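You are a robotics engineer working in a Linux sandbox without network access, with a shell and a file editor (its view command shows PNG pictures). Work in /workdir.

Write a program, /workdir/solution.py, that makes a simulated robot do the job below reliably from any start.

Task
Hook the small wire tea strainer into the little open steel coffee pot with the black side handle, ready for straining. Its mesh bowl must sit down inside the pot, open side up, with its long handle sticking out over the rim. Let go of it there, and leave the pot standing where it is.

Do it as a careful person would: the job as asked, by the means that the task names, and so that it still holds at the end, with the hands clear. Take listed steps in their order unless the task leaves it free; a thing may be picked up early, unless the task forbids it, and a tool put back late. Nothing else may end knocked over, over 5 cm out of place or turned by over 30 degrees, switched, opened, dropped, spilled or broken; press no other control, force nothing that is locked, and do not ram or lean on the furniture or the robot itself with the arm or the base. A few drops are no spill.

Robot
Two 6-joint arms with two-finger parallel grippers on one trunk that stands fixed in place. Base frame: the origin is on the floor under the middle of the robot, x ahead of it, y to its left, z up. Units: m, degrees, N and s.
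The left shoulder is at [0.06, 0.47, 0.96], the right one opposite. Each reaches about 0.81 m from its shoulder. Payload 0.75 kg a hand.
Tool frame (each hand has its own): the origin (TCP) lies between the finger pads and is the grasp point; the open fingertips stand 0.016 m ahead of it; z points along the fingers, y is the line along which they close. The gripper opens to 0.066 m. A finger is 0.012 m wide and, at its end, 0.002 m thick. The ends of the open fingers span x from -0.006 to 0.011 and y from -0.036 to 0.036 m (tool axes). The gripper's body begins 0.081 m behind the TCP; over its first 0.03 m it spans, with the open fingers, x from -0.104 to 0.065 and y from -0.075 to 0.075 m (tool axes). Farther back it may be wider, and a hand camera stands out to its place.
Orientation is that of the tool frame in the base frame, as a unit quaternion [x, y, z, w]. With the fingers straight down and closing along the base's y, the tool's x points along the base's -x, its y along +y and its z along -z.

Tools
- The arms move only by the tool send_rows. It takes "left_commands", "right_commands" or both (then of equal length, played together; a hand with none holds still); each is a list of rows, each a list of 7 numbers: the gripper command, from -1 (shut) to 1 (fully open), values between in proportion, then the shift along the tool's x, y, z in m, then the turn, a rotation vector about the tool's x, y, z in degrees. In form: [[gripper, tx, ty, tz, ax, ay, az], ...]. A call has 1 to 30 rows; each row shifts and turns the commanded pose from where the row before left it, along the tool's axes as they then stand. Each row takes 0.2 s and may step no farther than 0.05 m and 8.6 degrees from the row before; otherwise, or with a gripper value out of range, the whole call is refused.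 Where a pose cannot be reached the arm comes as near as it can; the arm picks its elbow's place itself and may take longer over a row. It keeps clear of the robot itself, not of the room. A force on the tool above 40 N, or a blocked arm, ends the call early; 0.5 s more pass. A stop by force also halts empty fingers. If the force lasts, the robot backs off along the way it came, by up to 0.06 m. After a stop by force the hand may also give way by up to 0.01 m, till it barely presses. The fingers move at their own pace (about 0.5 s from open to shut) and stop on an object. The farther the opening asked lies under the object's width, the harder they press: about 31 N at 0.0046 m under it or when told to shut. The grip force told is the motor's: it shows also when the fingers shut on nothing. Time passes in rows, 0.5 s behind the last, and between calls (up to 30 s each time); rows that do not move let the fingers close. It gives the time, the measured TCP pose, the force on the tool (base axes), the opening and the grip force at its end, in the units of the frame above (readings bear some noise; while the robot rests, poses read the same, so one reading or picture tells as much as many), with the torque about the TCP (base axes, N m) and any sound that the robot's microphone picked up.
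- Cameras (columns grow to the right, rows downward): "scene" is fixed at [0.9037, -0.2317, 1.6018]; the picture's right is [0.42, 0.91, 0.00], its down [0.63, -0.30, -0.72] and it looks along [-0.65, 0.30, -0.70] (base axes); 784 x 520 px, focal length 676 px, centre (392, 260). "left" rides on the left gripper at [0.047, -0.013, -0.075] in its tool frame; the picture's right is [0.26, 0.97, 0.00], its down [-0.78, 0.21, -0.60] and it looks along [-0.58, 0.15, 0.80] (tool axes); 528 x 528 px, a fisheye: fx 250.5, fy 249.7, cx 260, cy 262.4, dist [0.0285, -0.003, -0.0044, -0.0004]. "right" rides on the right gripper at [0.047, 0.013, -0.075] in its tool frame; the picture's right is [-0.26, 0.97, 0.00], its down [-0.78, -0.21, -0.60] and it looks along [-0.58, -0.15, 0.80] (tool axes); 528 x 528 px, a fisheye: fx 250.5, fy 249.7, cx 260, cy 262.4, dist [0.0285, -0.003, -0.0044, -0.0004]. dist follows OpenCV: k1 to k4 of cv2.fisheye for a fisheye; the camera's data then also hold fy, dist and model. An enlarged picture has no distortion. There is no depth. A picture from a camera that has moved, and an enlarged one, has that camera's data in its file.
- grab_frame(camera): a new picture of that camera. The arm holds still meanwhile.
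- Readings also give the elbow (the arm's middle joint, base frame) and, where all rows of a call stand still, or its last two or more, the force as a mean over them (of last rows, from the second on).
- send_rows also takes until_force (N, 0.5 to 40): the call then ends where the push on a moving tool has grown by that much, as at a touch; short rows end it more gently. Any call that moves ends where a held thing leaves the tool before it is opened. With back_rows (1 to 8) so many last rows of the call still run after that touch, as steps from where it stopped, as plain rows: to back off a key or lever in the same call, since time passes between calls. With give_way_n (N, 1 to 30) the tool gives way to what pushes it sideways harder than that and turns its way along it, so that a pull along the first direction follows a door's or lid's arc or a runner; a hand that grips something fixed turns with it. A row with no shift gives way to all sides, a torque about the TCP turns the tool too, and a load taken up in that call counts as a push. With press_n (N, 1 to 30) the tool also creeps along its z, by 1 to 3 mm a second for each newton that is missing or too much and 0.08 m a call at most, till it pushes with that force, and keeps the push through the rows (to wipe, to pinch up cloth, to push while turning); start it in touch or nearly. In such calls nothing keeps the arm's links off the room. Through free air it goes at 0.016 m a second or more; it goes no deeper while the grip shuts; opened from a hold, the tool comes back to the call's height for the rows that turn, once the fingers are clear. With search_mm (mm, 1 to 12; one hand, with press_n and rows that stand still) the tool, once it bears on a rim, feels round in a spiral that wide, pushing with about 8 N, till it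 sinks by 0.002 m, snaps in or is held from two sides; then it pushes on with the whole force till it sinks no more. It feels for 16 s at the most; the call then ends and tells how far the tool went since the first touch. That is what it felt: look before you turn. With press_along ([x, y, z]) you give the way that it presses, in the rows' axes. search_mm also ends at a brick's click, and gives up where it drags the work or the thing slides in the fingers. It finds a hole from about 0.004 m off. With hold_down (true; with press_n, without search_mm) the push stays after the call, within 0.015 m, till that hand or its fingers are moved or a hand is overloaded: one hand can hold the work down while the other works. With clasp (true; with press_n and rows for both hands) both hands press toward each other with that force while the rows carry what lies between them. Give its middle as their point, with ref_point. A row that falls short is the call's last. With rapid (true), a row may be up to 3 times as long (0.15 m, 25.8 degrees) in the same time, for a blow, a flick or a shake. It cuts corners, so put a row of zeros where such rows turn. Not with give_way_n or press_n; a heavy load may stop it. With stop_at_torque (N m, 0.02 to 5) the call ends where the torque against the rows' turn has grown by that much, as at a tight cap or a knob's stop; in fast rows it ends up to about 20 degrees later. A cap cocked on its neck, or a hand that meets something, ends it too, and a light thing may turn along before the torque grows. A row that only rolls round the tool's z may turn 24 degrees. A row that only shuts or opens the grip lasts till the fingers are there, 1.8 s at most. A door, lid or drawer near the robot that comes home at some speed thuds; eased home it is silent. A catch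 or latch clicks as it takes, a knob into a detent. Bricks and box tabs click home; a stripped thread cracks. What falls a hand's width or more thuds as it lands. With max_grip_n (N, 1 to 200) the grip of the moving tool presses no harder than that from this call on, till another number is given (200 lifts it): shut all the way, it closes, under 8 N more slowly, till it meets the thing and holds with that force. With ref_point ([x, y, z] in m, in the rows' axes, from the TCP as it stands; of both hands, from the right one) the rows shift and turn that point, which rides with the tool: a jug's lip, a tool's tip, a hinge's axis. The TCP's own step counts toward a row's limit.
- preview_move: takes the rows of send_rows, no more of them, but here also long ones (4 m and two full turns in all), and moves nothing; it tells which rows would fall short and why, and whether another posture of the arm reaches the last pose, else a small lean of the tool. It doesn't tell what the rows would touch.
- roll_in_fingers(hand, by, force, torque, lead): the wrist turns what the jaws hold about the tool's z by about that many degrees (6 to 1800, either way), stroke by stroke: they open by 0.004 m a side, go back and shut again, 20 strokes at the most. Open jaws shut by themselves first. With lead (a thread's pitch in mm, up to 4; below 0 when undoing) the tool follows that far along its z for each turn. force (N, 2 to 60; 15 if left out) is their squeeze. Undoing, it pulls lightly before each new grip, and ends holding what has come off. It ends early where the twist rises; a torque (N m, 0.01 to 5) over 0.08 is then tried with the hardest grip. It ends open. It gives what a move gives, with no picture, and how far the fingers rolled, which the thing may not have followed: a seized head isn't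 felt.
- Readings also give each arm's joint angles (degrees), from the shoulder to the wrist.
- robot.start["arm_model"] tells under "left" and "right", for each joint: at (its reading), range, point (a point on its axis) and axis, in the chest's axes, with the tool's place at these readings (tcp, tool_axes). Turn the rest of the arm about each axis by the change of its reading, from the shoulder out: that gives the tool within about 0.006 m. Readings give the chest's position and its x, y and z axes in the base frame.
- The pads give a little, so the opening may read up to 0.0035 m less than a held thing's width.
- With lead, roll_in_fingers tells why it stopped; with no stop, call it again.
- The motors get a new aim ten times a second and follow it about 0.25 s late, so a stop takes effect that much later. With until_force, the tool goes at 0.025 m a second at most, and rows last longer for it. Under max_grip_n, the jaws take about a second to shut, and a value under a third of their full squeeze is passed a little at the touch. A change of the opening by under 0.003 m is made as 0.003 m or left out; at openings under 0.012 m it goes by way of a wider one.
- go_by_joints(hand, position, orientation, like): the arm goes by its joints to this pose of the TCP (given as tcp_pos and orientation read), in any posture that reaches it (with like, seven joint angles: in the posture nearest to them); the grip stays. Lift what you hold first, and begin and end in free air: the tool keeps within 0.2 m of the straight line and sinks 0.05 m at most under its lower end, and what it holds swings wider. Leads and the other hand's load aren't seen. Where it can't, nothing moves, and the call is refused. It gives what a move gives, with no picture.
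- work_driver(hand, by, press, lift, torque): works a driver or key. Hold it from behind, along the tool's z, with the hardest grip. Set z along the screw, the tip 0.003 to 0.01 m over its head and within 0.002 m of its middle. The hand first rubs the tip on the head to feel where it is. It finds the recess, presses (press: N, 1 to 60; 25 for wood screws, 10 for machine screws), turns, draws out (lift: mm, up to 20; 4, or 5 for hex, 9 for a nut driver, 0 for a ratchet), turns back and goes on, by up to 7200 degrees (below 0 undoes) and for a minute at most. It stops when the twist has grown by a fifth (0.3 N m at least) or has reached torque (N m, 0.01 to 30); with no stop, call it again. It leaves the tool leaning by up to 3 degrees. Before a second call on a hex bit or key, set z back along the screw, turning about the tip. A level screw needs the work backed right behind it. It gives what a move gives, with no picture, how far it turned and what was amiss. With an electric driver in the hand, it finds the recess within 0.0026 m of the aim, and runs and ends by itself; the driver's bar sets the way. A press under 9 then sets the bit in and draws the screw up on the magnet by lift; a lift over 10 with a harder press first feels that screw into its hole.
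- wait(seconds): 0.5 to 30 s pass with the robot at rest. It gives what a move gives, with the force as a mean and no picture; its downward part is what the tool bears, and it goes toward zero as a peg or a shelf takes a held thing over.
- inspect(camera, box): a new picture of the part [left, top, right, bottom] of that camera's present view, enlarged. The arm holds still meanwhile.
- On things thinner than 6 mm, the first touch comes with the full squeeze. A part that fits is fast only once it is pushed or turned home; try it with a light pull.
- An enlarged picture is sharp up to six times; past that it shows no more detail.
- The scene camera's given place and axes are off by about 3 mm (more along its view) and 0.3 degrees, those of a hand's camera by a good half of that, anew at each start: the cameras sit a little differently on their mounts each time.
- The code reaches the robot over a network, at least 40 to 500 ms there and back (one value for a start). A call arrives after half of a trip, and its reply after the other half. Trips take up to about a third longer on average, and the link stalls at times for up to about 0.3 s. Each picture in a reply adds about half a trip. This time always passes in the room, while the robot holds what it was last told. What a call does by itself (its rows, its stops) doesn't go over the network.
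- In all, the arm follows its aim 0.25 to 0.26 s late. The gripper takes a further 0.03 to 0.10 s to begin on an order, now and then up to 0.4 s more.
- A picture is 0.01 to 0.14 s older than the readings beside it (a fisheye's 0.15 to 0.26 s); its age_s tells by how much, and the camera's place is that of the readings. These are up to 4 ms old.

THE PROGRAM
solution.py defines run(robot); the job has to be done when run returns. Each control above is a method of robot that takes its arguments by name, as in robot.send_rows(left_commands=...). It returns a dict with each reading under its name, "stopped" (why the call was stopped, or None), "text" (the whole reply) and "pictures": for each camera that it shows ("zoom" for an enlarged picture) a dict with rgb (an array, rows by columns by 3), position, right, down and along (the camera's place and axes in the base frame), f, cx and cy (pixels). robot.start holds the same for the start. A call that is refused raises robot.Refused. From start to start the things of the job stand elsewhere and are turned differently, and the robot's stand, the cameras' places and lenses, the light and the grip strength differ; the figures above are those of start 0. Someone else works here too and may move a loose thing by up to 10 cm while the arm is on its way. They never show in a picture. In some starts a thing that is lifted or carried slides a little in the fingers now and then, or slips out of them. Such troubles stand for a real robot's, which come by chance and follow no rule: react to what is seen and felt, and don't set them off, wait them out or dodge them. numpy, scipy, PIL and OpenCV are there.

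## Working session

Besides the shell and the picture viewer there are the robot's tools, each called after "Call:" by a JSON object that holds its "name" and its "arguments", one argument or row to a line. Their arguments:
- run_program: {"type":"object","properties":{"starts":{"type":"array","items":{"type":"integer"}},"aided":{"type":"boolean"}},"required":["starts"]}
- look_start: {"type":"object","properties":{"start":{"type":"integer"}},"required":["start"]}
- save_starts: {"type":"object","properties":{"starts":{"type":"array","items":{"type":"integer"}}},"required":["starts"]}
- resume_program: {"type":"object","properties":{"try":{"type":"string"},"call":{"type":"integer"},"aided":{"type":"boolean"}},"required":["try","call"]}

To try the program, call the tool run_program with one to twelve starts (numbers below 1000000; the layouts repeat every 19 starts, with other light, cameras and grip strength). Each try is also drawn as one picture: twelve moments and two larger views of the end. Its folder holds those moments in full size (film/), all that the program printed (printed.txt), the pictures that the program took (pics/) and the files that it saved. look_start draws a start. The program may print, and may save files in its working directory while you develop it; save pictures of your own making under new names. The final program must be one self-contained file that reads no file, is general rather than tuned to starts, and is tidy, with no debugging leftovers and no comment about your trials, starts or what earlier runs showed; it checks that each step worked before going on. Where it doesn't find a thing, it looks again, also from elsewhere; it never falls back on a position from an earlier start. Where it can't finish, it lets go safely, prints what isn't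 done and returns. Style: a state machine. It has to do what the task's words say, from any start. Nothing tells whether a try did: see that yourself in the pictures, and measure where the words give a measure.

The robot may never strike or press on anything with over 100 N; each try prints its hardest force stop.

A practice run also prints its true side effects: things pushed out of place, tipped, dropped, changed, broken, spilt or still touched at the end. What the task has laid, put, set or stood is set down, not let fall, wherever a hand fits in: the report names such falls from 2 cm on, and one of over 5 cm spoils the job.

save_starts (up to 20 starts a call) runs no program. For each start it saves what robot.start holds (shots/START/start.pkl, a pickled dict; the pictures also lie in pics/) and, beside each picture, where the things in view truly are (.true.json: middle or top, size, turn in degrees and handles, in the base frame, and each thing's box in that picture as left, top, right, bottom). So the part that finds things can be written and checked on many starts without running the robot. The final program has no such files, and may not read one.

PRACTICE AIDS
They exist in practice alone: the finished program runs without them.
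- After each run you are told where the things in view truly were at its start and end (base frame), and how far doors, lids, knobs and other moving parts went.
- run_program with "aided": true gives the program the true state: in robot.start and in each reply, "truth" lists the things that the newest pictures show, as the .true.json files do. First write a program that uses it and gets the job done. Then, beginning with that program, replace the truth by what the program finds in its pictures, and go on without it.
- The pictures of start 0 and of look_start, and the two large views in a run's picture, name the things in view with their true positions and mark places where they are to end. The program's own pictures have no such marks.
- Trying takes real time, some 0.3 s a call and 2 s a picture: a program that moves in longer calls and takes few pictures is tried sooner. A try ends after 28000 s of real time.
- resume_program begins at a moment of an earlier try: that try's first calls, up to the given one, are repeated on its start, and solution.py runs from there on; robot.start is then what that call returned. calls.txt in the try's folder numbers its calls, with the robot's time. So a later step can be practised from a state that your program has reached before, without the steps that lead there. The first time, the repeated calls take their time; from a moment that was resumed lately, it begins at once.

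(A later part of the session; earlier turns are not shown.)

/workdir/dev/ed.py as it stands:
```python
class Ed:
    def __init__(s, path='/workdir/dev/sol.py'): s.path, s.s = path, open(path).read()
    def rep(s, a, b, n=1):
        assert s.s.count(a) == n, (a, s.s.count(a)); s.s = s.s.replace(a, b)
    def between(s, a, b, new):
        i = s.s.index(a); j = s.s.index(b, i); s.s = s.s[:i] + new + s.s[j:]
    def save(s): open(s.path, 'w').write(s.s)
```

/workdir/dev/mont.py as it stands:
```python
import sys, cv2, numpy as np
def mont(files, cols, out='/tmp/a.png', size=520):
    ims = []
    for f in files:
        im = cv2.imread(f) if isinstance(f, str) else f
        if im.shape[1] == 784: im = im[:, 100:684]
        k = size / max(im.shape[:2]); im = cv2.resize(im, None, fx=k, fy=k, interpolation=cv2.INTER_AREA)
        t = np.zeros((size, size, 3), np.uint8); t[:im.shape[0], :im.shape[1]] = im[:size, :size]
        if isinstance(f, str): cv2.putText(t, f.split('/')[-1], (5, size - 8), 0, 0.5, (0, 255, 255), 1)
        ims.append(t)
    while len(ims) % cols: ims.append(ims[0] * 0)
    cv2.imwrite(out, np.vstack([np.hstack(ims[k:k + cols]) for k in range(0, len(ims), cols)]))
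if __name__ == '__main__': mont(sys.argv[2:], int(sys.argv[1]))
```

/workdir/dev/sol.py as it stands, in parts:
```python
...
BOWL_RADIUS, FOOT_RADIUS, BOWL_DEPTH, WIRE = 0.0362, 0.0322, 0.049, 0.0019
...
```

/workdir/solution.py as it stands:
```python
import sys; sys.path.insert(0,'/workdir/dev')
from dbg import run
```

```bash
cd /workdir; awk '/^GRIP/,/^RELEASE/' runs/035_start6025/log.txt | grep -v bias | cut -c1-230
```

```text
GRIP call 16 t=20.7 open 0.0659 | true S ([0.528, 0.109, 0.906], 154.0, 0) P ([0.504, -0.123, 0.931], 105.0, 0)
LIFT call 17 t=22.9 open 0.0192 | true S ([0.527, 0.109, 0.907], 155.0, 2) P ([0.504, -0.123, 0.931], 105.0, 0)
   left t=24.9 at [464. 141. 945.] miss [-0.9  1.7 -4.4] [0.3 0.6 0.2] trim [-0.  -0.1  0.   0.   0.   0.1 -0.2] span 0.406 open 0.0192
      #19 scene strainer q 0.61 ring 0.57 hdl 0.72 n 174 2.9px/mm d [ 3.6 -3.5  9.5] [-1.8  0.3  0.5]
      #20 right strainer q 0.45 ring 0.46 hdl 0.42 n 154 1.7px/mm d [ 1.7 -3.   3.2] [-2.6  0.4 -0.5]
    fused S [582.4  84.4 947.8] yaw 154.5 tilt 1.9 mid [526. 110. 924.] P [ 510.7 -153.2  944.5] yaw 104.8 tilt 0.1 foot [ 70.8 236.2 -45.7] | true S ([0.527, 0.111, 0.921], 155.0, 2) P ([0.504, -0.123, 0.931], 105.0, 0)
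       held [130.   -0.3  -1.7] z [-0.73 -0.02 -0.68] y [-0.   -1.    0.03]
CARRY call 20 t=24.9 open 0.0192 | true S ([0.527, 0.111, 0.921], 155.0, 2) P ([0.504, -0.123, 0.931], 105.0, 0)
      #21 scene pot      q 0.67 ring 0.69 hdl 0.56 n 112 3.5px/mm d [ 0.6 -0.4  1.3] [ 1.3  1.4 -0.1]
    fused S [582.4  84.4 947.8] yaw 154.5 tilt 1.9 mid [526. 110. 924.] P [ 510.7 -153.1  944.5] yaw 104.9 tilt 0.1 foot [ 70.8 236.2 -45.7] | true S ([0.527, 0.111, 0.921], 155.0, 2) P ([0.504, -0.123, 0.931], 105.0, 0)
       held [130.   -0.3  -1.7] z [-0.73 -0.02 -0.68] y [-0.   -1.    0.03]
   left t=31.8 at [ 429.   21. 1050.] miss [-0.3 -0.  -1.3] [ 0.2  0.4 -0.1] trim [ 0.  -0.2  0.   0.1 -0.2  0.   0. ] span 0.511 open 0.0192
LIFT call 22 t=31.8 open 0.0192 | true S ([0.494, -0.006, 1.024], 156.0, 1) P ([0.504, -0.123, 0.931], 105.0, 0)
      #23 scene strainer q 0.58 ring 0.56 hdl 0.64 n 178 3.0px/mm d [ 5.7 -0.5  4.3] [0.6 0.2 1. ]
      #24 right strainer q 0.41 ring 0.48 hdl 0.28 n 155 2.2px/mm d [ 3.8  2.5 -0. ] [0.6 0.6 2.2]
    fused S [ 550.   -33.  1051.2] yaw 155.7 tilt 1.2 mid [ 493.   -8. 1028.] P [ 510.7 -153.1  944.5] yaw 104.9 tilt 0.1 foot [ 38.3 120.1  57.7] | true S ([0.494, -0.006, 1.025], 156.0, 1) P ([0.504, -0.123, 0.931], 105.0, 0)
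       held [131.4  -1.   -3.2] z [-0.74 -0.   -0.67] y [-0.02 -1.    0.02]
CARRY call 24 t=31.8 open 0.0192 | true S ([0.494, -0.006, 1.025], 156.0, 1) P ([0.504, -0.123, 0.931], 105.0, 0)
      #25 scene pot      q 0.67 ring 0.68 hdl 0.56 n 112 3.5px/mm d [ 0.6 -0.4  1.3] [ 1.3  1.4 -0.1]
    fused S [ 550.   -33.  1051.2] yaw 155.7 tilt 1.2 mid [ 493.   -8. 1028.] P [ 510.7 -153.1  944.5] yaw 105.0 tilt 0.2 foot [ 38.3 120.1  57.7] | true S ([0.494, -0.006, 1.025], 156.0, 1) P ([0.504, -0.123, 0.931], 105.0, 0)
       held [131.4  -1.   -3.2] z [-0.74 -0.   -0.67] y [-0.02 -1.    0.02]
   left t=38.5 at [ 393.  -95. 1045.] miss [1.  1.4 1.3] [0.  0.1 0.4] trim [ 0.  -0.2  0.   0.2 -0.2 -0.2 -0. ] span 0.585 open 0.0192
INSERT call 26 t=38.5 open 0.0192 | true S ([0.457, -0.124, 1.019], 155.0, 1) P ([0.504, -0.123, 0.931], 105.0, 0)
      #27 scene strainer q 0.67 ring 0.67 hdl 0.67 n 177 2.5px/mm d [ 2.4 -1.3  1.6] [ 0.5  0.6 -0.1]
      #27 scene pot      q 0.53 ring 0.55 hdl 0.43 n  96 2.2px/mm d [ 2.4 -1.3  4.1] [ 0.7 -0.4  0.1]
      #28 right strainer q 0.49 ring 0.55 hdl 0.36 n 155 1.8px/mm d [ 0.4  0.5 -1. ] [-0.2  0.7 -0.8]
      #28 right pot      q 0.54 ring 0.55 hdl 0.54 n 102 1.6px/mm d [1.  2.1 0.8] [1.  0.  2.4]
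    fused S [ 512.5 -150.9 1045.1] yaw 155.1 tilt 1.0 mid [ 456. -125. 1022.] P [ 511.1 -153.   944.6] yaw 105.8 tilt 0.2 foot [ 0.6  2.3 51.6] | true S ([0.456, -0.124, 1.019], 155.0, 1) P ([0.504, -0.123, 0.931], 105.0, 0)
       held [131.6  -0.3  -3.5] z [-0.75 -0.01 -0.67] y [-0.01 -1.    0.02]
   left t=42.8 at [392. -97. 994.] miss [-0.5  0.2 -6.3] [ 0.5  0.1 -0.3] trim [ 0.  -0.3  0.  -0.1 -0.1 -0.  -0. ] span 0.571 open 0.0189
      #30 scene strainer q 0.62 ring 0.57 hdl 0.77 n 169 3.1px/mm d [ 1.3 -1.6  2.9] [ 0.3  0.4 -0.3]
      #30 scene pot      q 0.52 ring 0.54 hdl 0.42 n  77 2.9px/mm d [ 1.6 -1.2  2.4] [ 0.3 -1.2 -0. ]
      #31 right strainer q 0.47 ring 0.49 hdl 0.44 n 165 2.0px/mm d [-1.7 -0.9 -0.9] [ 0.1  0.9 -0.8]
      #31 right pot      q 0.50 ring 0.54 hdl 0.37 n  78 1.8px/mm d [ 1.1  1.  -0.4] [-0.3  2.5  2.6]
    fused S [ 510.  -153.5  992.1] yaw 154.3 tilt 2.1 mid [ 454. -126.  970.] P [ 511.3 -153.1  944.6] yaw 106.7 tilt 0.2 foot [-2.8  0.5 -1.4] | true S ([0.454, -0.126, 0.968], 155.0, 2) P ([0.504, -0.123, 0.931], 105.0, 0)
       held [131.    0.5  -3.7] z [-0.75 -0.01 -0.66] y [-0.01 -1.    0.02]
   left t=45.8 at [ 395.  -98. 1005.] miss [ 0.1 -0.2  2.2] [-0.4  0.1  0.2] trim [ 0.1 -0.2  0.  -0.  -0.2 -0.  -0.1] span 0.576 open 0.0189
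      #33 scene strainer q 0.63 ring 0.58 hdl 0.77 n 170 3.0px/mm d [ 2.3 -1.   3.1] [ 0.7 -0.1  0.3]
      #33 scene pot      q 0.55 ring 0.56 hdl 0.48 n 101 2.8px/mm d [ 0.3 -0.7 -0.5] [-1.3 -1.6 -0.9]
      #34 right strainer q 0.51 ring 0.51 hdl 0.53 n 162 2.0px/mm d [-0.1 -0.6 -0.4] [-0.1  0.5 -0.4]
      #34 right pot      q 0.51 ring 0.54 hdl 0.41 n  87 1.8px/mm d [-0.3 -0.  -0.4] [ 0.5 -0.7  0.5]
    fused S [ 513.8 -153.8 1003.7] yaw 154.6 tilt 2.4 mid [ 457. -127.  982.] P [ 511.7 -153.7  944.5] yaw 106.4 tilt 0.2 foot [ 0.3  0.6 10.2] | true S ([0.457, -0.127, 0.979], 155.0, 2) P ([0.504, -0.123, 0.931], 105.0, 0)
       held [131.3   0.5  -4.4] z [-0.76 -0.01 -0.66] y [-0.01 -1.    0.02]
   left t=49.5 at [394. -98. 978.] miss [-0.4 -0.1  2.4] [-0.1 -0.1 -0. ] trim [ 0.  -0.1  0.  -0.  -0.2 -0.  -0.1] span 0.567 open 0.0189
      #36 scene strainer q 0.57 ring 0.50 hdl 0.78 n 170 3.2px/mm d [ 0.3 -1.1  1.3] [ 0.1  0.5 -0. ]
      #36 scene pot      q 0.50 ring 0.52 hdl 0.39 n  79 3.1px/mm d [ 0.3 -0.2  1.3] [ 0.5 -0.6 -0.9]
      #37 right strainer q 0.44 ring 0.41 hdl 0.50 n 156 1.9px/mm d [-2.  -2.5  0.5] [-0.5  0.5 -0.9]
      #37 right pot      q 0.52 ring 0.55 hdl 0.42 n  78 1.8px/mm d [ 0.3  1.2 -0.8] [-0.2 -0.3  0.4]
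    fused S [ 511.7 -154.9  976.2] yaw 154.4 tilt 2.8 mid [ 455. -128.  955.] P [ 511.3 -153.3  944.6] yaw 106.2 tilt 0.2 foot [ -1.9  -0.9 -17.3] | true S ([0.455, -0.128, 0.951], 155.0, 3) P ([0.504, -0.123, 0.931], 105.0, 0)
       held [131.1   0.5  -5. ] z [-0.76 -0.01 -0.65] y [-0.   -1.    0.03]
   left t=53.0 at [393. -97. 956.] miss [-0.5 -0.1  1.6] [-0.   0.1 -0.2] trim [ 0.  -0.1  0.   0.  -0.3 -0.1  0.1] span 0.560 open 0.0189
      #39 scene strainer q 0.62 ring 0.56 hdl 0.77 n 144 3.2px/mm d [ 2.1 -1.6  4.6] [ 0.3 -0.3  0.2]
      #39 scene pot      q 0.56 ring 0.57 hdl 0.49 n 112 3.1px/mm d [ 0.5 -0.7  3.2] [ 1.6  2.7 -1.1]
      #40 right strainer q 0.41 ring 0.40 hdl 0.43 n 157 1.9px/mm d [-1.8 -2.3  1.6] [-0.3  0.4 -0.5]
      #40 right pot      q 0.48 ring 0.48 hdl 0.49 n 112 1.8px/mm d [ 1.3  3.  -0.8] [ 2.5 -2.2  2. ]
    fused S [ 510.2 -153.6  951.9] yaw 154.2 tilt 3.2 mid [ 454. -126.  931.] P [ 510.3 -152.7  944.7] yaw 106.2 tilt 0.2 foot [ -2.7  -0.2 -41.7] | true S ([0.454, -0.126, 0.929], 155.0, 3) P ([0.504, -0.123, 0.931], 105.0, 0)
       held [130.7   0.5  -4.3] z [-0.76 -0.01 -0.65] y [-0.   -1.    0.03]
RELEASE call 40 t=53.0 open 0.0189 | true S ([0.454, -0.126, 0.929], 155.0, 3) P ([0.504, -0.123, 0.931], 105.0, 0)
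```

```bash
cd /workdir/dev; python - <<'E'
from ed import Ed
e = Ed()
e.rep('(BOWL_DEPTH + 0.008, 0.002)', '(BOWL_DEPTH + 0.011, 0.002)')
e.save()
E
cat > faults.txt <<'E'
{0: [('align', 1, 'belief', 'S', 0.07, 0.05, 20)],
 1: [('approach', 1, 'belief', 'P', -0.06, 0.07, 20)],
 3: [('carry', 1, 'belief', 'P', 0.08, -0.04, -30)],
 5: [('insert', 1, 'belief', 'P', 0.03, 0.06, 10)],
 7: [('carry', 2, 'slide', 3)],
 10: [('carry', 2, 'slip')],
 12: [('lift', 1, 'blind')],
 14: [('carry', 1, 'stop')],
 15: [('align', 1, 'belief', 'S', 0.02, -0.025, 8)],
 16: [('insert', 1, 'slip')],
 17: [('approach', 1, 'belief', 'S', -0.09, 0.03, -25)],
 18: [('insert', 1, 'slide', 4)],
}
E
cd ..; printf "import sys; sys.path.insert(0,'/workdir/dev')\nfrom faults import run\n" > solution.py; python -c "print([7600%19, [7600+k for k in (0,1,3,5,7,10,12,14,15,16,17,18)]])"
```

```text
[0, [7600, 7601, 7603, 7605, 7607, 7610, 7612, 7614, 7615, 7616, 7617, 7618]]
```

Call:
{"name": "run_program", "arguments": {
  "starts": [7600,7601,7603,7605,7607,7610,7612,7614,7615,7616,7617,7618],
  "aided": true
}}

```text
start 7600: the program ran to its end; ended at 63 s after 57 calls; force stops 0; side effects: none; picture: runs/036_start7600/film.png
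truly, at the start (base frame, m): tea strainer middle [0.515, 0.118, 0.906], turned 155.0 degrees; coffee pot top [0.481, -0.117, 0.884], turned 86.0 degrees; little coffee pot middle [0.483, -0.086, 0.931], turned 86.0 degrees
truly, at the end (base frame, m): tea strainer middle [0.435, -0.073, 0.923], turned 137.0 degrees; coffee pot top [0.481, -0.117, 0.884], turned 86.0 degrees; little coffee pot middle [0.483, -0.086, 0.931], turned 86.0 degrees
truly, parts that move: nutcracker lever turns from -50 (shut) to 18 (open) degrees: -49.9 at the start, -49.9 to -49.9 on the way, -49.9 at the end; cutlery drawer slides from 0 (shut) to 350 (open) mm: 0 at the start, 0 to 0 on the way, 0 at the end; spoon drawer slides from 0 (shut) to 350 (open) mm: 0 at the start, 0 to 0 on the way, 0 at the end
FAULT [('align', 1, 'belief', 'S', 0.07, 0.05, 20)]
Trouble: the hand's camera does not see the strainer.
Done: the strainer sits in the pot.

start 7601: the program ran to its end; ended at 52 s after 57 calls; force stops 0; side effects: none; picture: runs/036_start7601/film.png
truly, at the start (base frame, m): tea strainer middle [0.44, 0.303, 0.906], turned 95.0 degrees; coffee pot top [0.437, 0.039, 0.884], turned -2.0 degrees; little coffee pot middle [0.468, 0.038, 0.931], turned -2.0 degrees
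truly, at the end (base frame, m): tea strainer middle [0.432, 0.102, 0.923], turned 95.0 degrees; coffee pot top [0.437, 0.039, 0.884], turned -2.0 degrees; nutcracker lever middle [0.74, 0.234, 1.054], turned to -49.9 degrees (shut -50.0, open 18.0); little coffee pot middle [0.468, 0.038, 0.931], turned -2.0 degrees
truly, parts that move: nutcracker lever turns from -50 (shut) to 18 (open) degrees: -49.9 at the start, -49.9 to -49.9 on the way, -49.9 at the end; cutlery drawer slides from 0 (shut) to 350 (open) mm: 0 at the start, 0 to 0 on the way, 0 at the end; spoon drawer slides from 0 (shut) to 350 (open) mm: 0 at the start, 0 to 0 on the way, 0 at the end
FAULT [('approach', 1, 'belief', 'P', -0.06, 0.07, 20)]
Trouble: the pot is no longer seen at its place.
Done: the strainer sits in the pot.

start 7603: the program ran to its end; ended at 51 s after 53 calls; force stops 0; side effects: none; picture: runs/036_start7603/film.png
truly, at the start (base frame, m): tea strainer middle [0.575, 0.14, 0.906], turned 141.0 degrees; coffee pot top [0.438, -0.034, 0.884], turned -95.0 degrees; little coffee pot middle [0.435, -0.065, 0.931], turned -95.0 degrees
truly, at the end (base frame, m): tea strainer middle [0.385, -0.001, 0.924], turned 149.0 degrees; coffee pot top [0.438, -0.034, 0.884], turned -95.0 degrees; little coffee pot middle [0.435, -0.065, 0.931], turned -95.0 degrees
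truly, parts that move: nutcracker lever turns from -50 (shut) to 18 (open) degrees: -49.9 at the start, -49.9 to -49.9 on the way, -49.9 at the end; cutlery drawer slides from 0 (shut) to 350 (open) mm: 0 at the start, 0 to 0 on the way, 0 at the end; spoon drawer slides from 0 (shut) to 350 (open) mm: 0 at the start, 0 to 0 on the way, 0 at the end
FAULT [('carry', 1, 'belief', 'P', 0.08, -0.04, -30)]
Done: the strainer sits in the pot.

start 7605: the program ran to its end; ended at 89 s after 98 calls; force stops 0; side effects: none; picture: runs/036_start7605/film.png
truly, at the start (base frame, m): tea strainer middle [0.532, 0.157, 0.906], turned 88.0 degrees; coffee pot top [0.448, -0.029, 0.884], turned -46.0 degrees; little coffee pot middle [0.47, -0.051, 0.931], turned -46.0 degrees
truly, at the end (base frame, m): tea strainer middle [0.445, 0.035, 0.923], turned 93.0 degrees; coffee pot top [0.448, -0.029, 0.884], turned -46.0 degrees; nutcracker lever middle [0.74, 0.184, 1.054], turned to -49.9 degrees (shut -50.0, open 18.0); little coffee pot middle [0.47, -0.051, 0.931], turned -46.0 degrees
truly, parts that move: nutcracker lever turns from -50 (shut) to 18 (open) degrees: -49.9 at the start, -49.9 to -49.9 on the way, -49.9 at the end; cutlery drawer slides from 0 (shut) to 350 (open) mm: 0 at the start, 0 to 0 on the way, 0 at the end; spoon drawer slides from 0 (shut) to 350 (open) mm: 0 at the start, 0 to 0 on the way, 0 at the end
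FAULT [('insert', 1, 'belief', 'P', 0.03, 0.06, 10)]
Trouble: the bowl does not come into line with the pot.
Trouble: strainer and pot are not seen together.
Done: the strainer sits in the pot.

start 7607: the program ran to its end; ended at 73 s after 51 calls; force stops 0; side effects: none; picture: runs/036_start7607/film.png
truly, at the start (base frame, m): tea strainer middle [0.52, 0.325, 0.906], turned 86.0 degrees; little coffee pot middle [0.44, -0.116, 0.931], turned 165.0 degrees
truly, at the end (base frame, m): tea strainer middle [0.453, -0.063, 0.923], turned 106.0 degrees; coffee pot top [0.47, -0.124, 0.884], turned 165.0 degrees; little coffee pot middle [0.44, -0.116, 0.931], turned 165.0 degrees; nutcracker lever middle [0.74, 0.184, 1.054], turned to -49.9 degrees (shut -50.0, open 18.0)
truly, parts that move: nutcracker lever turns from -50 (shut) to 18 (open) degrees: -49.9 at the start, -49.9 to -49.9 on the way, -49.9 at the end; cutlery drawer slides from 0 (shut) to 350 (open) mm: 0 at the start, 0 to 0 on the way, 0 at the end; spoon drawer slides from 0 (shut) to 350 (open) mm: 0 at the start, 0 to 0 on the way, 0 at the end
FAULT [('carry', 2, 'slide', 3)]
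Done: the strainer sits in the pot.

start 7610: the program ran to its end; ended at 97 s after 73 calls; force stops 0; side effects: none; picture: runs/036_start7610/film.png
truly, at the start (base frame, m): tea strainer middle [0.466, 0.209, 0.906], turned -167.0 degrees; coffee pot top [0.498, -0.1, 0.884], turned 176.0 degrees; little coffee pot middle [0.467, -0.098, 0.931], turned 176.0 degrees
truly, at the end (base frame, m): tea strainer middle [0.46, -0.049, 0.923], turned 127.0 degrees; coffee pot top [0.498, -0.1, 0.884], turned 176.0 degrees; little coffee pot middle [0.467, -0.098, 0.931], turned 176.0 degrees; nutcracker lever middle [0.74, 0.184, 1.054], turned to -49.9 degrees (shut -50.0, open 18.0)
truly, parts that move: nutcracker lever turns from -50 (shut) to 18 (open) degrees: -49.9 at the start, -49.9 to -49.9 on the way, -49.9 at the end; cutlery drawer slides from 0 (shut) to 350 (open) mm: 0 at the start, 0 to 0 on the way, 0 at the end; spoon drawer slides from 0 (shut) to 350 (open) mm: 0 at the start, 0 to 0 on the way, 0 at the end
FAULT [('carry', 2, 'slip')]
Trouble: strainer and pot are not seen together.
Trouble: the strainer has left the fingers.
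Done: the strainer sits in the pot.

start 7612: the program ran to its end; ended at 56 s after 44 calls; force stops 0; side effects: none; picture: runs/036_start7612/film.png
truly, at the start (base frame, m): tea strainer middle [0.52, 0.314, 0.906], turned 136.0 degrees; coffee pot top [0.457, 0.039, 0.884], turned -134.0 degrees; little coffee pot middle [0.435, 0.016, 0.931], turned -134.0 degrees
truly, at the end (base frame, m): tea strainer middle [0.404, 0.073, 0.924], turned 148.0 degrees; coffee pot top [0.457, 0.039, 0.884], turned -134.0 degrees; nutcracker lever middle [0.74, 0.184, 1.054], turned to -49.9 degrees (shut -50.0, open 18.0)
truly, parts that move: nutcracker lever turns from -50 (shut) to 18 (open) degrees: -49.9 at the start, -49.9 to -49.9 on the way, -49.9 at the end; cutlery drawer slides from 0 (shut) to 350 (open) mm: 0 at the start, 0 to 0 on the way, 0 at the end; spoon drawer slides from 0 (shut) to 350 (open) mm: 0 at the start, 0 to 0 on the way, 0 at the end
FAULT [('lift', 1, 'blind')]
Done: the strainer sits in the pot.

start 7614: the program ran to its end; ended at 55 s after 53 calls; force stops 0; side effects: none; picture: runs/036_start7614/film.png
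truly, at the start (base frame, m): tea strainer middle [0.549, 0.188, 0.906], turned 109.0 degrees; little coffee pot middle [0.505, -0.059, 0.931], turned 114.0 degrees
truly, at the end (base frame, m): tea strainer middle [0.457, -0.069, 0.923], turned 164.0 degrees; coffee pot top [0.518, -0.087, 0.884], turned 114.0 degrees; nutcracker lever middle [0.74, 0.234, 1.054], turned to -49.9 degrees (shut -50.0, open 18.0); little coffee pot middle [0.505, -0.059, 0.931], turned 114.0 degrees
truly, parts that move: nutcracker lever turns from -50 (shut) to 18 (open) degrees: -49.9 at the start, -49.9 to -49.9 on the way, -49.9 at the end; cutlery drawer slides from 0 (shut) to 350 (open) mm: 0 at the start, 0 to 0 on the way, 0 at the end; spoon drawer slides from 0 (shut) to 350 (open) mm: 0 at the start, 0 to 0 on the way, 0 at the end
FAULT [('carry', 1, 'stop')]
Trouble: a step was cut short (pretended force).
Done: the strainer sits in the pot.

start 7615: the program ran to its end; ended at 55 s after 47 calls; force stops 0; side effects: none; picture: runs/036_start7615/film.png
truly, at the start (base frame, m): tea strainer middle [0.58, 0.136, 0.906], turned 115.0 degrees; little coffee pot middle [0.454, -0.05, 0.931], turned 160.0 degrees
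truly, at the end (base frame, m): tea strainer middle [0.473, 0.001, 0.923], turned 98.0 degrees; coffee pot top [0.483, -0.061, 0.884], turned 160.0 degrees; little coffee pot middle [0.454, -0.05, 0.931], turned 160.0 degrees
truly, parts that move: nutcracker lever turns from -50 (shut) to 18 (open) degrees: -49.9 at the start, -49.9 to -49.9 on the way, -49.9 at the end; cutlery drawer slides from 0 (shut) to 350 (open) mm: 0 at the start, 0 to 0 on the way, 0 at the end; spoon drawer slides from 0 (shut) to 350 (open) mm: 0 at the start, 0 to 0 on the way, 0 at the end
FAULT [('align', 1, 'belief', 'S', 0.02, -0.025, 8)]
Done: the strainer sits in the pot.

start 7616: the program ran to its end; ended at 55 s after 51 calls; force stops 0; side effects: none; picture: runs/036_start7616/film.png
truly, at the start (base frame, m): tea strainer middle [0.486, 0.135, 0.906], turned 79.0 degrees; coffee pot top [0.586, -0.045, 0.884], turned -85.0 degrees; little coffee pot middle [0.589, -0.076, 0.931], turned -85.0 degrees
truly, at the end (base frame, m): tea strainer middle [0.584, 0.02, 0.91], turned 92.0 degrees; coffee pot top [0.586, -0.045, 0.884], turned -86.0 degrees; nutcracker lever middle [0.74, 0.184, 1.054], turned to -49.9 degrees (shut -50.0, open 18.0)
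truly, parts that move: nutcracker lever turns from -50 (shut) to 18 (open) degrees: -49.9 at the start, -49.9 to -49.9 on the way, -49.9 at the end; cutlery drawer slides from 0 (shut) to 350 (open) mm: 0 at the start, 0 to 0 on the way, 0 at the end; spoon drawer slides from 0 (shut) to 350 (open) mm: 0 at the start, 0 to 0 on the way, 0 at the end
FAULT [('insert', 1, 'slip')]
Trouble: strainer and pot are not seen together.
Trouble: the strainer has left the fingers.
Trouble: the strainer does not sit right in the pot.
Trouble: no grasp brings the strainer to the pot.
Not done: the strainer is not hooked into the pot, because no grasp brings the strainer to the pot.

start 7617: the program ran to its end; ended at 96 s after 63 calls; force stops 0; side effects: none; picture: runs/036_start7617/film.png
truly, at the start (base frame, m): tea strainer middle [0.536, 0.147, 0.906], turned -146.0 degrees; coffee pot top [0.543, -0.104, 0.884], turned 86.0 degrees; little coffee pot middle [0.545, -0.073, 0.931], turned 86.0 degrees
truly, at the end (base frame, m): tea strainer middle [0.496, -0.062, 0.923], turned 137.0 degrees; coffee pot top [0.543, -0.104, 0.884], turned 86.0 degrees; nutcracker lever middle [0.74, 0.234, 1.054], turned to -49.9 degrees (shut -50.0, open 18.0); little coffee pot middle [0.545, -0.073, 0.931], turned 86.0 degrees
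truly, parts that move: nutcracker lever turns from -50 (shut) to 18 (open) degrees: -49.9 at the start, -49.9 to -49.9 on the way, -49.9 at the end; cutlery drawer slides from 0 (shut) to 350 (open) mm: 0 at the start, 0 to 0 on the way, 0 at the end
FAULT [('approach', 1, 'belief', 'S', -0.09, 0.03, -25)]
Trouble: the strainer is no longer seen at its place.
Done: the strainer sits in the pot.

start 7618: the program ran to its end; ended at 81 s after 66 calls; force stops 0; side effects: none; picture: runs/036_start7618/film.png
truly, at the start (base frame, m): tea strainer middle [0.591, 0.215, 0.906], turned 108.0 degrees; coffee pot top [0.549, -0.02, 0.884], turned -40.0 degrees; little coffee pot middle [0.573, -0.04, 0.931], turned -40.0 degrees
truly, at the end (base frame, m): tea strainer middle [0.54, 0.044, 0.923], turned 98.0 degrees; coffee pot top [0.549, -0.02, 0.884], turned -40.0 degrees
truly, parts that move: nutcracker lever turns from -50 (shut) to 18 (open) degrees: -49.9 at the start, -49.9 to -49.9 on the way, -49.9 at the end; cutlery drawer slides from 0 (shut) to 350 (open) mm: 0 at the start, 0 to 0 on the way, 0 at the end; spoon drawer slides from 0 (shut) to 350 (open) mm: 0 at the start, 0 to 0 on the way, 0 at the end
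FAULT [('insert', 1, 'slide', 4)]
Trouble: strainer and pot are not seen together.
Done: the strainer sits in the pot.
```

```bash
cd /workdir; awk '/FAULT/,0' runs/036_start7605/log.txt | grep -v -e bias -e held | cut -c1-200 | head -40; echo; awk '/FAULT/,0' runs/036_start7616/log.txt | grep -v -e bias -e held | cut -c1-220 | tail -24
```

```text
*** FAULT insert 1 belief ['P', 0.03, 0.06, 10]
*** after | true S ([0.446, 0.036, 1.01], 92.0, 0) P ([0.47, -0.051, 0.931], -46.0, 0)
INSERT call 27 t=35.5 open 0.0205 | true S ([0.446, 0.036, 1.01], 92.0, 0) P ([0.47, -0.051, 0.931], -46.0, 0)
      #28 scene strainer q 0.67 ring 0.72 hdl 0.55 n 154 2.9px/mm d [ 2.8 -5.5  2.5] [ 0.8  0.2 -0.5]
      #28 scene pot      q 0.11 ring 0.12 hdl 0.07 n  85 2.6px/mm d [-3.3  2.   3.7] [-6.1 -0.7  1.1]
      #29 right strainer q 0.57 ring 0.67 hdl 0.38 n 153 1.8px/mm d [ 0.8 -0.1 -0.3] [-0.2  0.1  0.2]
      #29 right pot      q 0.59 ring 0.75 hdl 0.10 n  65 1.4px/mm d [-2.   9.1  0.9] [ 0.8 -0.3 -1.3]
      #30 left  strainer q 0.60 ring 0.58 hdl 0.65 n  94 2.1px/mm d [-0.8  1.5 -1.7] [-0.3 -1.7  0.2]
      #30 left  pot      q 0.07 ring 0.08 hdl 0.04 n 112 2.1px/mm d [ 1.7  2.8 -1.8] [ 1.2 -6.1  3.3]
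    fused S [ 447.4  -28.7 1039.4] yaw 91.6 tilt 0.5 mid [ 446.   33. 1015.] P [474.7  39.  944.7] yaw -33.5 tilt 0.2 foot [-27.6 -67.9  45.7] | true S ([0.446, 0.036, 1.01], 92.0, 0) P ([0.47, -0.051
      #31 scene strainer q 0.66 ring 0.70 hdl 0.58 n 154 3.0px/mm d [ 1.4 -3.5  2.7] [ 0.8  0.3 -0.3]
      #31 scene pot      q 0.10 ring 0.11 hdl 0.04 n  88 2.7px/mm d [1.6 2.3 0.4] [-5.7  2.9 -1. ]
      #32 right strainer q 0.60 ring 0.67 hdl 0.44 n 150 1.8px/mm d [ 0.4  0.6 -1. ] [-0.5  0.   0.1]
      #32 right pot      q 0.62 ring 0.78 hdl 0.13 n  65 1.5px/mm d [ 0.8  3.3 -0.6] [ 0.8 -1.   0.8]
      #33 left  strainer q 0.58 ring 0.58 hdl 0.59 n  94 1.9px/mm d [0.4 0.9 0.2] [-0.1  0.2  0.3]
      #33 left  pot      q 0.07 ring 0.07 hdl 0.07 n 112 1.9px/mm d [ 2.6 -3.7  0.9] [-0.5 -0.6  4.9]
    fused S [ 447.5  -28.9 1039.7] yaw 91.6 tilt 0.6 mid [ 445.   33. 1015.] P [474.7  40.1 944.8] yaw -33.1 tilt 0.1 foot [-27.8 -69.1  45.9] | true S ([0.446, 0.036, 1.01], 92.0, 0) P ([0.47, -0.051
      #34 scene strainer q 0.63 ring 0.68 hdl 0.53 n 153 3.0px/mm d [ 1.2 -3.   2.3] [ 0.8 -0.2 -0.5]
      #34 scene pot      q 0.10 ring 0.10 hdl 0.11 n  90 2.7px/mm d [ 3.   1.8 -0.5] [-5.2  4.4 -2.1]
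      #35 right strainer q 0.59 ring 0.68 hdl 0.41 n 150 1.8px/mm d [ 0.2  0.4 -0.4] [-0.5 -0.1  0. ]
      #35 right pot      q 0.60 ring 0.76 hdl 0.13 n  65 1.5px/mm d [ 0.9  2.8 -0.6] [ 1.1 -0.4 -1.9]
      #36 left  strainer q 0.57 ring 0.54 hdl 0.61 n  91 1.8px/mm d [ 2.  -3.1 -1.8] [ 1.1 -3.   1.1]
      #36 left  pot      q 0.08 ring 0.08 hdl 0.07 n 112 1.9px/mm d [ 2.5 -4.5  2.6] [ 1.4 -1.2  0.2]
    fused S [ 447.5  -29.1 1040.1] yaw 91.6 tilt 0.3 mid [ 446.   32. 1016.] P [474.8  40.7 944.9] yaw -33.4 tilt 0.1 foot [-27.6 -69.7  46.1] | true S ([0.446, 0.036, 1.01], 92.0, 0) P ([0.47, -0.051
      #37 scene strainer q 0.63 ring 0.67 hdl 0.53 n 154 3.0px/mm d [ 1.2 -2.8  2. ] [ 0.7  0.3 -0.4]
      #37 scene pot      q 0.10 ring 0.11 hdl 0.03 n  93 2.7px/mm d [ 5.6  1.2 -0.6] [-5.4  1.3 -0.4]
      #38 right strainer q 0.60 ring 0.67 hdl 0.44 n 151 1.9px/mm d [ 0.4  0.4 -0.5] [-0.6  0.   0.1]
      #38 right pot      q 0.60 ring 0.76 hdl 0.12 n  63 1.5px/mm d [ 1.2  3.  -1.2] [ 1.1 -0.4 -1.8]
      #39 left  strainer q 0.58 ring 0.56 hdl 0.62 n  88 1.8px/mm d [-0.3 -1.2 -0.7] [ 0.4 -1.2  0.1]
      #39 left  pot      q 0.11 ring 0.09 hdl 0.23 n 112 1.9px/mm d [ 0.1 -5.7  2.3] [ 0.5 -0.3 -7.7]
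    fused S [ 447.5  -29.  1040.1] yaw 91.5 tilt 0.5 mid [ 446.   33. 1016.] P [474.9  41.1 945. ] yaw -33.7 tilt 0.1 foot [-27.8 -70.   46.2] | true S ([0.446, 0.036, 1.01], 92.0, 1) P ([0.47, -0.051
      #40 scene strainer q 0.63 ring 0.67 hdl 0.55 n 154 3.0px/mm d [ 1.2 -2.8  2. ] [ 0.7  0.2 -0.4]
      #40 scene pot      q 0.10 ring 0.10 hdl 0.11 n  91 2.7px/mm d [ 4.1  1.2 -0.9] [-4.9  3.4 -1.2]
      #41 right strainer q 0.59 ring 0.68 hdl 0.39 n 150 1.9px/mm d [0.1 0.2 0. ] [-0.6 -0.1  0.1]
      #41 right pot      q 0.61 ring 0.78 hdl 0.14 n  62 1.5px/mm d [ 1.   2.7 -1. ] [ 1.  -0.3 -1.7]
      #42 left  strainer q 0.60 ring 0.58 hdl 0.64 n  93 1.9px/mm d [-1.6  2.6  1.3] [-0.8  2.  -0.9]
      #42 left  pot      q 0.09 ring 0.08 hdl 0.13 n 112 1.9px/mm d [-0.3 -5.3  2.1] [ 0.7 -0.1  0.4]
    fused S [ 447.5  -28.8 1040.2] yaw 91.4 tilt 0.7 mid [ 446.   33. 1016.] P [475.   41.4 945. ] yaw -34.0 tilt 0.1 foot [-28.  -70.2  46.3] | true S ([0.446, 0.037, 1.011], 92.0, 1) P ([0.47, -0.05
      #43 scene strainer q 0.64 ring 0.68 hdl 0.55 n 154 3.0px/mm d [ 1.3 -3.1  2.1] [ 0.8 -0.  -0.2]
      #43 scene pot      q 0.09 ring 0.10 hdl 0.08 n  91 2.7px/mm d [ 3.8  1.1 -1.1] [-4.8  3.3 -0.4]

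   left t=40.3 at [ 506.   47. 1057.] miss [ 0.1  0.4 -2.1] [ 0.   0.6 -0.1] trim [ 0.1 -0.1  0.   0.1  0.1 -0.2  0.1] span 0.547 open 0.0657
   left t=42.2 at [ 365.  340. 1229.] miss [ 5.  -0.2 -1. ] [0.3 0.3 0.3] trim [0. 0. 0. 0. 0. 0. 0.] span 0.451 open 0.0657
SURVEY call 33 t=42.2 open 0.0657 | true S ([0.584, 0.02, 0.91], 92.0, 0) P None
      #34 scene pot      q 0.48 ring 0.50 hdl 0.40 n 100 4.6px/mm d [ 0.8 -0.1  1.6] [-0.7 -0.6  1.1]
    fused S [ 575.2  -52.6 1037.6] yaw 124.2 tilt 1.4 mid [ 540.   -2. 1014.] P [580.1 -50.3 944.6] yaw -83.8 tilt 0.1 foot [-6.  -1.9 44. ] | true S ([0.584, 0.02, 0.91], 92.0, 0) P None
      #35 scene strainer q 0.04 ring 0.05 hdl 0.02 n 164 3.6px/mm d [-5.6  2.4  5.2] [ 3.9 -0.5  0.7]
      #36 right strainer q 0.07 ring 0.04 hdl 0.12 n 162 2.4px/mm d [-1.7  7.9  9.9] [-1.2  0.9 -5.1]
      #37 left  strainer q 0.08 ring 0.07 hdl 0.10 n 176 2.1px/mm d [-8.   0.9 -9.6] [ 2.9 -0.2 -5.1]
      #40 left  pot      q 0.64 ring 0.64 hdl 0.57 n 102 1.8px/mm d [-0.2  4.6 -6.6] [-0.2  0.1 -1.8]
    fused S [ 575.2  -52.6 1037.6] yaw 124.2 tilt 1.4 mid [ 540.   -2. 1014.] P [580.1 -50.3 944.6] yaw -84.7 tilt 0.1 foot [-6.  -1.9 44. ] | true S ([0.584, 0.02, 0.91], 92.0, 0) P None
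      #42 left  strainer q 0.11 ring 0.24 hdl 0.11 n 149 1.4px/mm d [ 1.6  2.6 -0.6] [   0.9    5.5 -179.6]
      #48 scene strainer q 0.51 ring 0.51 hdl 0.58 n 190 1.8px/mm d [-1.   0.1 -2.5] [ -1.4   3.4 177.3]
      #49 scene strainer q 0.47 ring 0.47 hdl 0.47 n 196 1.9px/mm d [ 5.7 -3.6  9.9] [  6.4  26.9 175.9]
CHECK call 49 t=42.2 open 0.0657 | true S ([0.584, 0.02, 0.91], 92.0, 0) P None
      #50 scene strainer q 0.52 ring 0.46 hdl 0.66 n 160 3.3px/mm d [-0.9  0.1 -2.1] [ 1.3  0.7 -0.6]
      #50 scene pot      q 0.57 ring 0.61 hdl 0.34 n 112 3.3px/mm d [-0.5  0.3 -0.6] [-1.6 -0.7  2.1]
      #51 right strainer q 0.41 ring 0.44 hdl 0.37 n 158 1.9px/mm d [ -8.9  -0.1 -10.8] [-0.1  2.8 -1.8]
      #51 right pot      q 0.55 ring 0.61 hdl 0.18 n 112 1.8px/mm d [ 5.4  8.4 -6.7] [-0.  -1.4 -2.7]
    fused S [580.9 -48.  938.1] yaw 91.6 tilt 1.7 mid [579.  13. 913.] P [580.  -50.1 944.6] yaw -84.2 tilt 0.0 foot [ -0.2   1.2 -55.4] | true S ([0.584, 0.02, 0.91], 92.0, 0) P None
!!! TROUBLE the strainer does not sit right in the pot
CHOOSE call 51 t=42.2 open 0.0657 | true S ([0.584, 0.02, 0.91], 92.0, 0) P None
!!! TROUBLE no grasp brings the strainer to the pot
GIVE_UP call 51 t=42.2 open 0.0657 | true S ([0.584, 0.02, 0.91], 92.0, 0) P None
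END 51 42.2 cpu 13.7 | true S ([0.584, 0.02, 0.91], 92.0, 0) P None
```

View /workdir/runs/036_start7616/film.png

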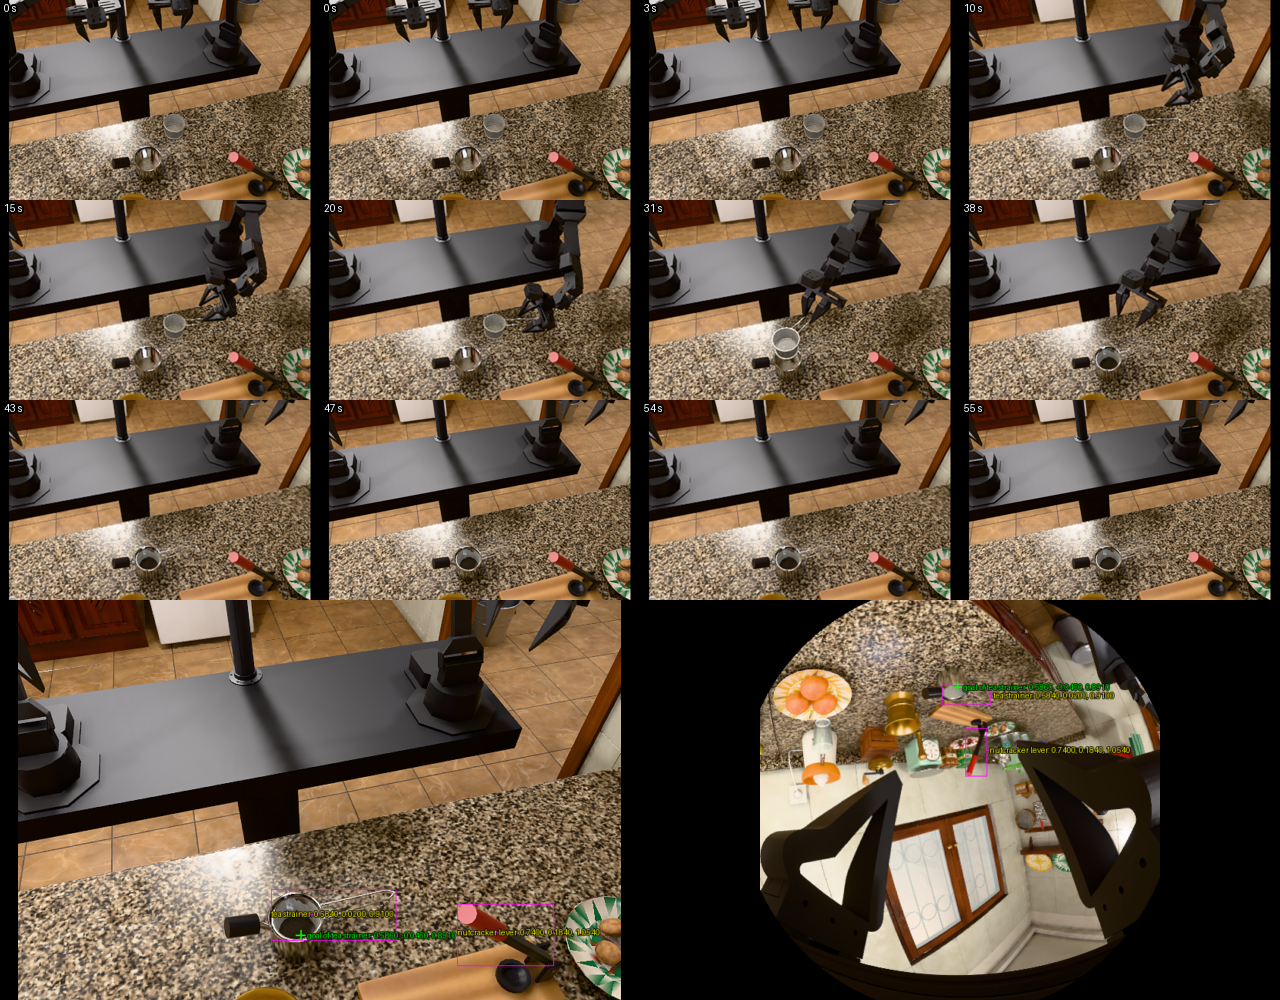

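```bash
cd /workdir; python dev/mont.py 3 runs/036_start7605/fit028.jpg runs/036_start7605/fit029.jpg runs/036_start7605/fit030.jpg; awk '/does not come into line/,0' runs/036_start7605/log.txt | grep -v -e bias -e held | cut -c1-170 | head -40
```

```text
!!! TROUBLE the bowl does not come into line with the pot
LIFT call 63 t=35.5 open 0.0205 | true S ([0.446, 0.037, 1.011], 92.0, 1) P ([0.47, -0.051, 0.931], -46.0, 0)
      #64 scene strainer q 0.66 ring 0.71 hdl 0.57 n 154 3.5px/mm d [ 0.9 -2.2  1.5] [ 0.7 -0.2 -0.5]
      #65 right strainer q 0.58 ring 0.65 hdl 0.42 n 150 2.1px/mm d [-0.1 -0.3  0.2] [-0.4  0.1 -0.1]
    fused S [ 448.   -30.1 1041.4] yaw 91.3 tilt 1.0 mid [ 446.   32. 1018.] P [475.7  42.3 945.1] yaw -35.3 tilt 0.2 foot [-28.1 -71.5  47.3] | true S ([0.446, 0.037, 1.
CARRY call 65 t=35.5 open 0.0205 | true S ([0.446, 0.037, 1.011], 92.0, 1) P ([0.47, -0.051, 0.931], -46.0, 0)
      #66 scene pot      q 0.08 ring 0.09 hdl 0.03 n  94 4.2px/mm d [ 4.6  0.3 -1.5] [-5.2  1.6 -1.4]
      #67 right pot      q 0.61 ring 0.78 hdl 0.12 n  63 1.7px/mm d [ 1.   2.  -0.6] [ 1.4 -0.5 -0.8]
    fused S [ 448.   -30.1 1041.4] yaw 91.3 tilt 1.0 mid [ 446.   32. 1018.] P [476.4  43.2 945.1] yaw -35.7 tilt 0.2 foot [-28.7 -72.5  47.4] | true S ([0.446, 0.037, 1.
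   left t=59.8 at [ 478.  145. 1038.] miss [ 0.3  0.6 -0.8] [0.2 0.1 0. ] trim [ 0.1 -0.   0.  -0.2  0.2  0.3  0.1] span 0.510 open 0.0205
INSERT call 68 t=59.8 open 0.0205 | true S ([0.477, 0.11, 1.01], 90.0, 1) P ([0.47, -0.051, 0.931], -46.0, 0)
      #69 scene strainer q 0.63 ring 0.69 hdl 0.50 n 156 2.6px/mm d [ 0.2 -2.3  3.9] [-0.1 -0.5  0. ]
      #69 scene pot      q 0.11 ring 0.11 hdl 0.10 n 112 2.5px/mm d [0.5 1.4 1.9] [ 0.9  2.  -0.3]
      #70 right strainer q 0.50 ring 0.60 hdl 0.30 n 152 1.7px/mm d [-0.1 -0.5  2.8] [-1.1 -1.   0.4]
      #70 right pot      q 0.15 ring 0.17 hdl 0.04 n 112 1.6px/mm d [-5.2  3.5  2.7] [ 0.5 -0.1  4.6]
      #71 left  strainer q 0.50 ring 0.45 hdl 0.56 n  94 3.0px/mm d [-0.9 -0.3 -0.9] [ 0.1  0.3 -0.3]
      #71 left  pot      q 0.11 ring 0.11 hdl 0.15 n  98 2.5px/mm d [-3.4 -3.3  1.6] [ 1.5  4.4 -2.3]
    fused S [ 476.2   43.6 1041.6] yaw 89.6 tilt 0.6 mid [ 477.  105. 1017.] P [476.4  43.2 945.1] yaw -35.7 tilt 0.2 foot [ 0.2 -0.  47.6] | true S ([0.477, 0.11, 1.01],
!!! TROUBLE strainer and pot are not seen together
LIFT call 71 t=59.8 open 0.0205 | true S ([0.477, 0.11, 1.01], 90.0, 1) P ([0.47, -0.051, 0.931], -46.0, 0)
      #72 scene strainer q 0.62 ring 0.66 hdl 0.53 n 154 3.6px/mm d [ 0.7 -1.9  1.3] [ 0.4 -0.1 -0.1]
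      #73 right strainer q 0.51 ring 0.59 hdl 0.33 n 151 2.0px/mm d [-0.1 -0.6  0.2] [-0.5 -0.1  0.2]
    fused S [ 476.5   43.1 1042.1] yaw 89.6 tilt 0.7 mid [ 477.  104. 1017.] P [476.4  43.2 945.1] yaw -35.7 tilt 0.2 foot [ 0.5 -0.5 48. ] | true S ([0.477, 0.11, 1.01],
CARRY call 73 t=59.8 open 0.0205 | true S ([0.477, 0.11, 1.01], 90.0, 1) P ([0.47, -0.051, 0.931], -46.0, 0)
      #74 scene pot      q 0.10 ring 0.10 hdl 0.09 n 112 4.2px/mm d [3.5 1.9 1.7] [ 3.4  1.2 -0.5]
      #75 right pot      q 0.16 ring 0.17 hdl 0.07 n 112 1.7px/mm d [-5.5  3.7  3.4] [ 0.7  0.4 -3.8]
      #76 left  pot      q 0.07 ring 0.07 hdl 0.17 n 103 4.1px/mm d [-7.8  1.5  3.6] [-2.4  6.8 -1.7]
      #78 scene pot      q 0.34 ring 0.48 hdl 0.34 n 112 2.7px/mm d [ 0.1 -0.2  0.1] [  0.2   0.1 -43.4]
      #79 scene pot      q 0.20 ring 0.41 hdl 0.20 n  62 2.7px/mm d [ 0.1  0.1 -0. ] [ 0.   0.  81.4]
    fused S [ 476.5   43.2 1042.4] yaw 89.6 tilt 0.7 mid [ 477.  104. 1017.] P [445.  -25.3 944.5] yaw -43.4 tilt 0.0 foot [31.9 68.1 48.9] | true S ([0.477, 0.11, 1.01],
   left t=68.4 at [ 442.   76. 1041.] miss [-0.7 -0.5  2. ] [-0.1 -0.2 -0.1] trim [ 0.   0.   0.  -0.2  0.2  0.3  0.1] span 0.513 open 0.0205
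INSERT call 80 t=68.4 open 0.0205 | true S ([0.442, 0.043, 1.008], 92.0, 1) P ([0.47, -0.051, 0.931], -46.0, 0)
      #81 scene strainer q 0.69 ring 0.76 hdl 0.54 n 152 2.5px/mm d [ 1.7 -1.6 -0.8] [ 1.2  0.4 -0.3]
      #81 scene pot      q 0.58 ring 0.62 hdl 0.37 n 112 2.4px/mm d [ 0.7 -2.1  1.7] [ 1.4 -0.5  0.2]
      #82 right strainer q 0.57 ring 0.65 hdl 0.38 n 150 1.5px/mm d [-0.3  1.4 -1.7] [ 0.3  0.7 -0.1]
      #82 right pot      q 0.53 ring 0.58 hdl 0.22 n 105 1.3px/mm d [ 7.5  2.6 -2.6] [ 1.1 -0.8 -3.1]
    fused S [ 441.8  -17.5 1034.8] yaw 91.5 tilt 0.9 mid [ 440.   44. 1011.] P [445.2 -25.8 944.6] yaw -43.9 tilt 0.1 foot [-3.9  9.  41.2] | true S ([0.442, 0.043, 1.008
   left t=71.9 at [ 444.   72. 1008.] miss [-0.4  1.   0.8] [-0.  -0.2 -0. ] trim [ 0.   0.1  0.  -0.3  0.2  0.3  0.2] span 0.507 open 0.0205
      #84 scene strainer q 0.64 ring 0.68 hdl 0.54 n 146 3.2px/mm d [ 3.9 -6.4  3.8] [ 0.9 -0.4 -0. ]
      #84 scene pot      q 0.44 ring 0.48 hdl 0.29 n  81 3.1px/mm d [ 1.2 -2.5  2.5] [ 1.7 -0.5  1.2]
```

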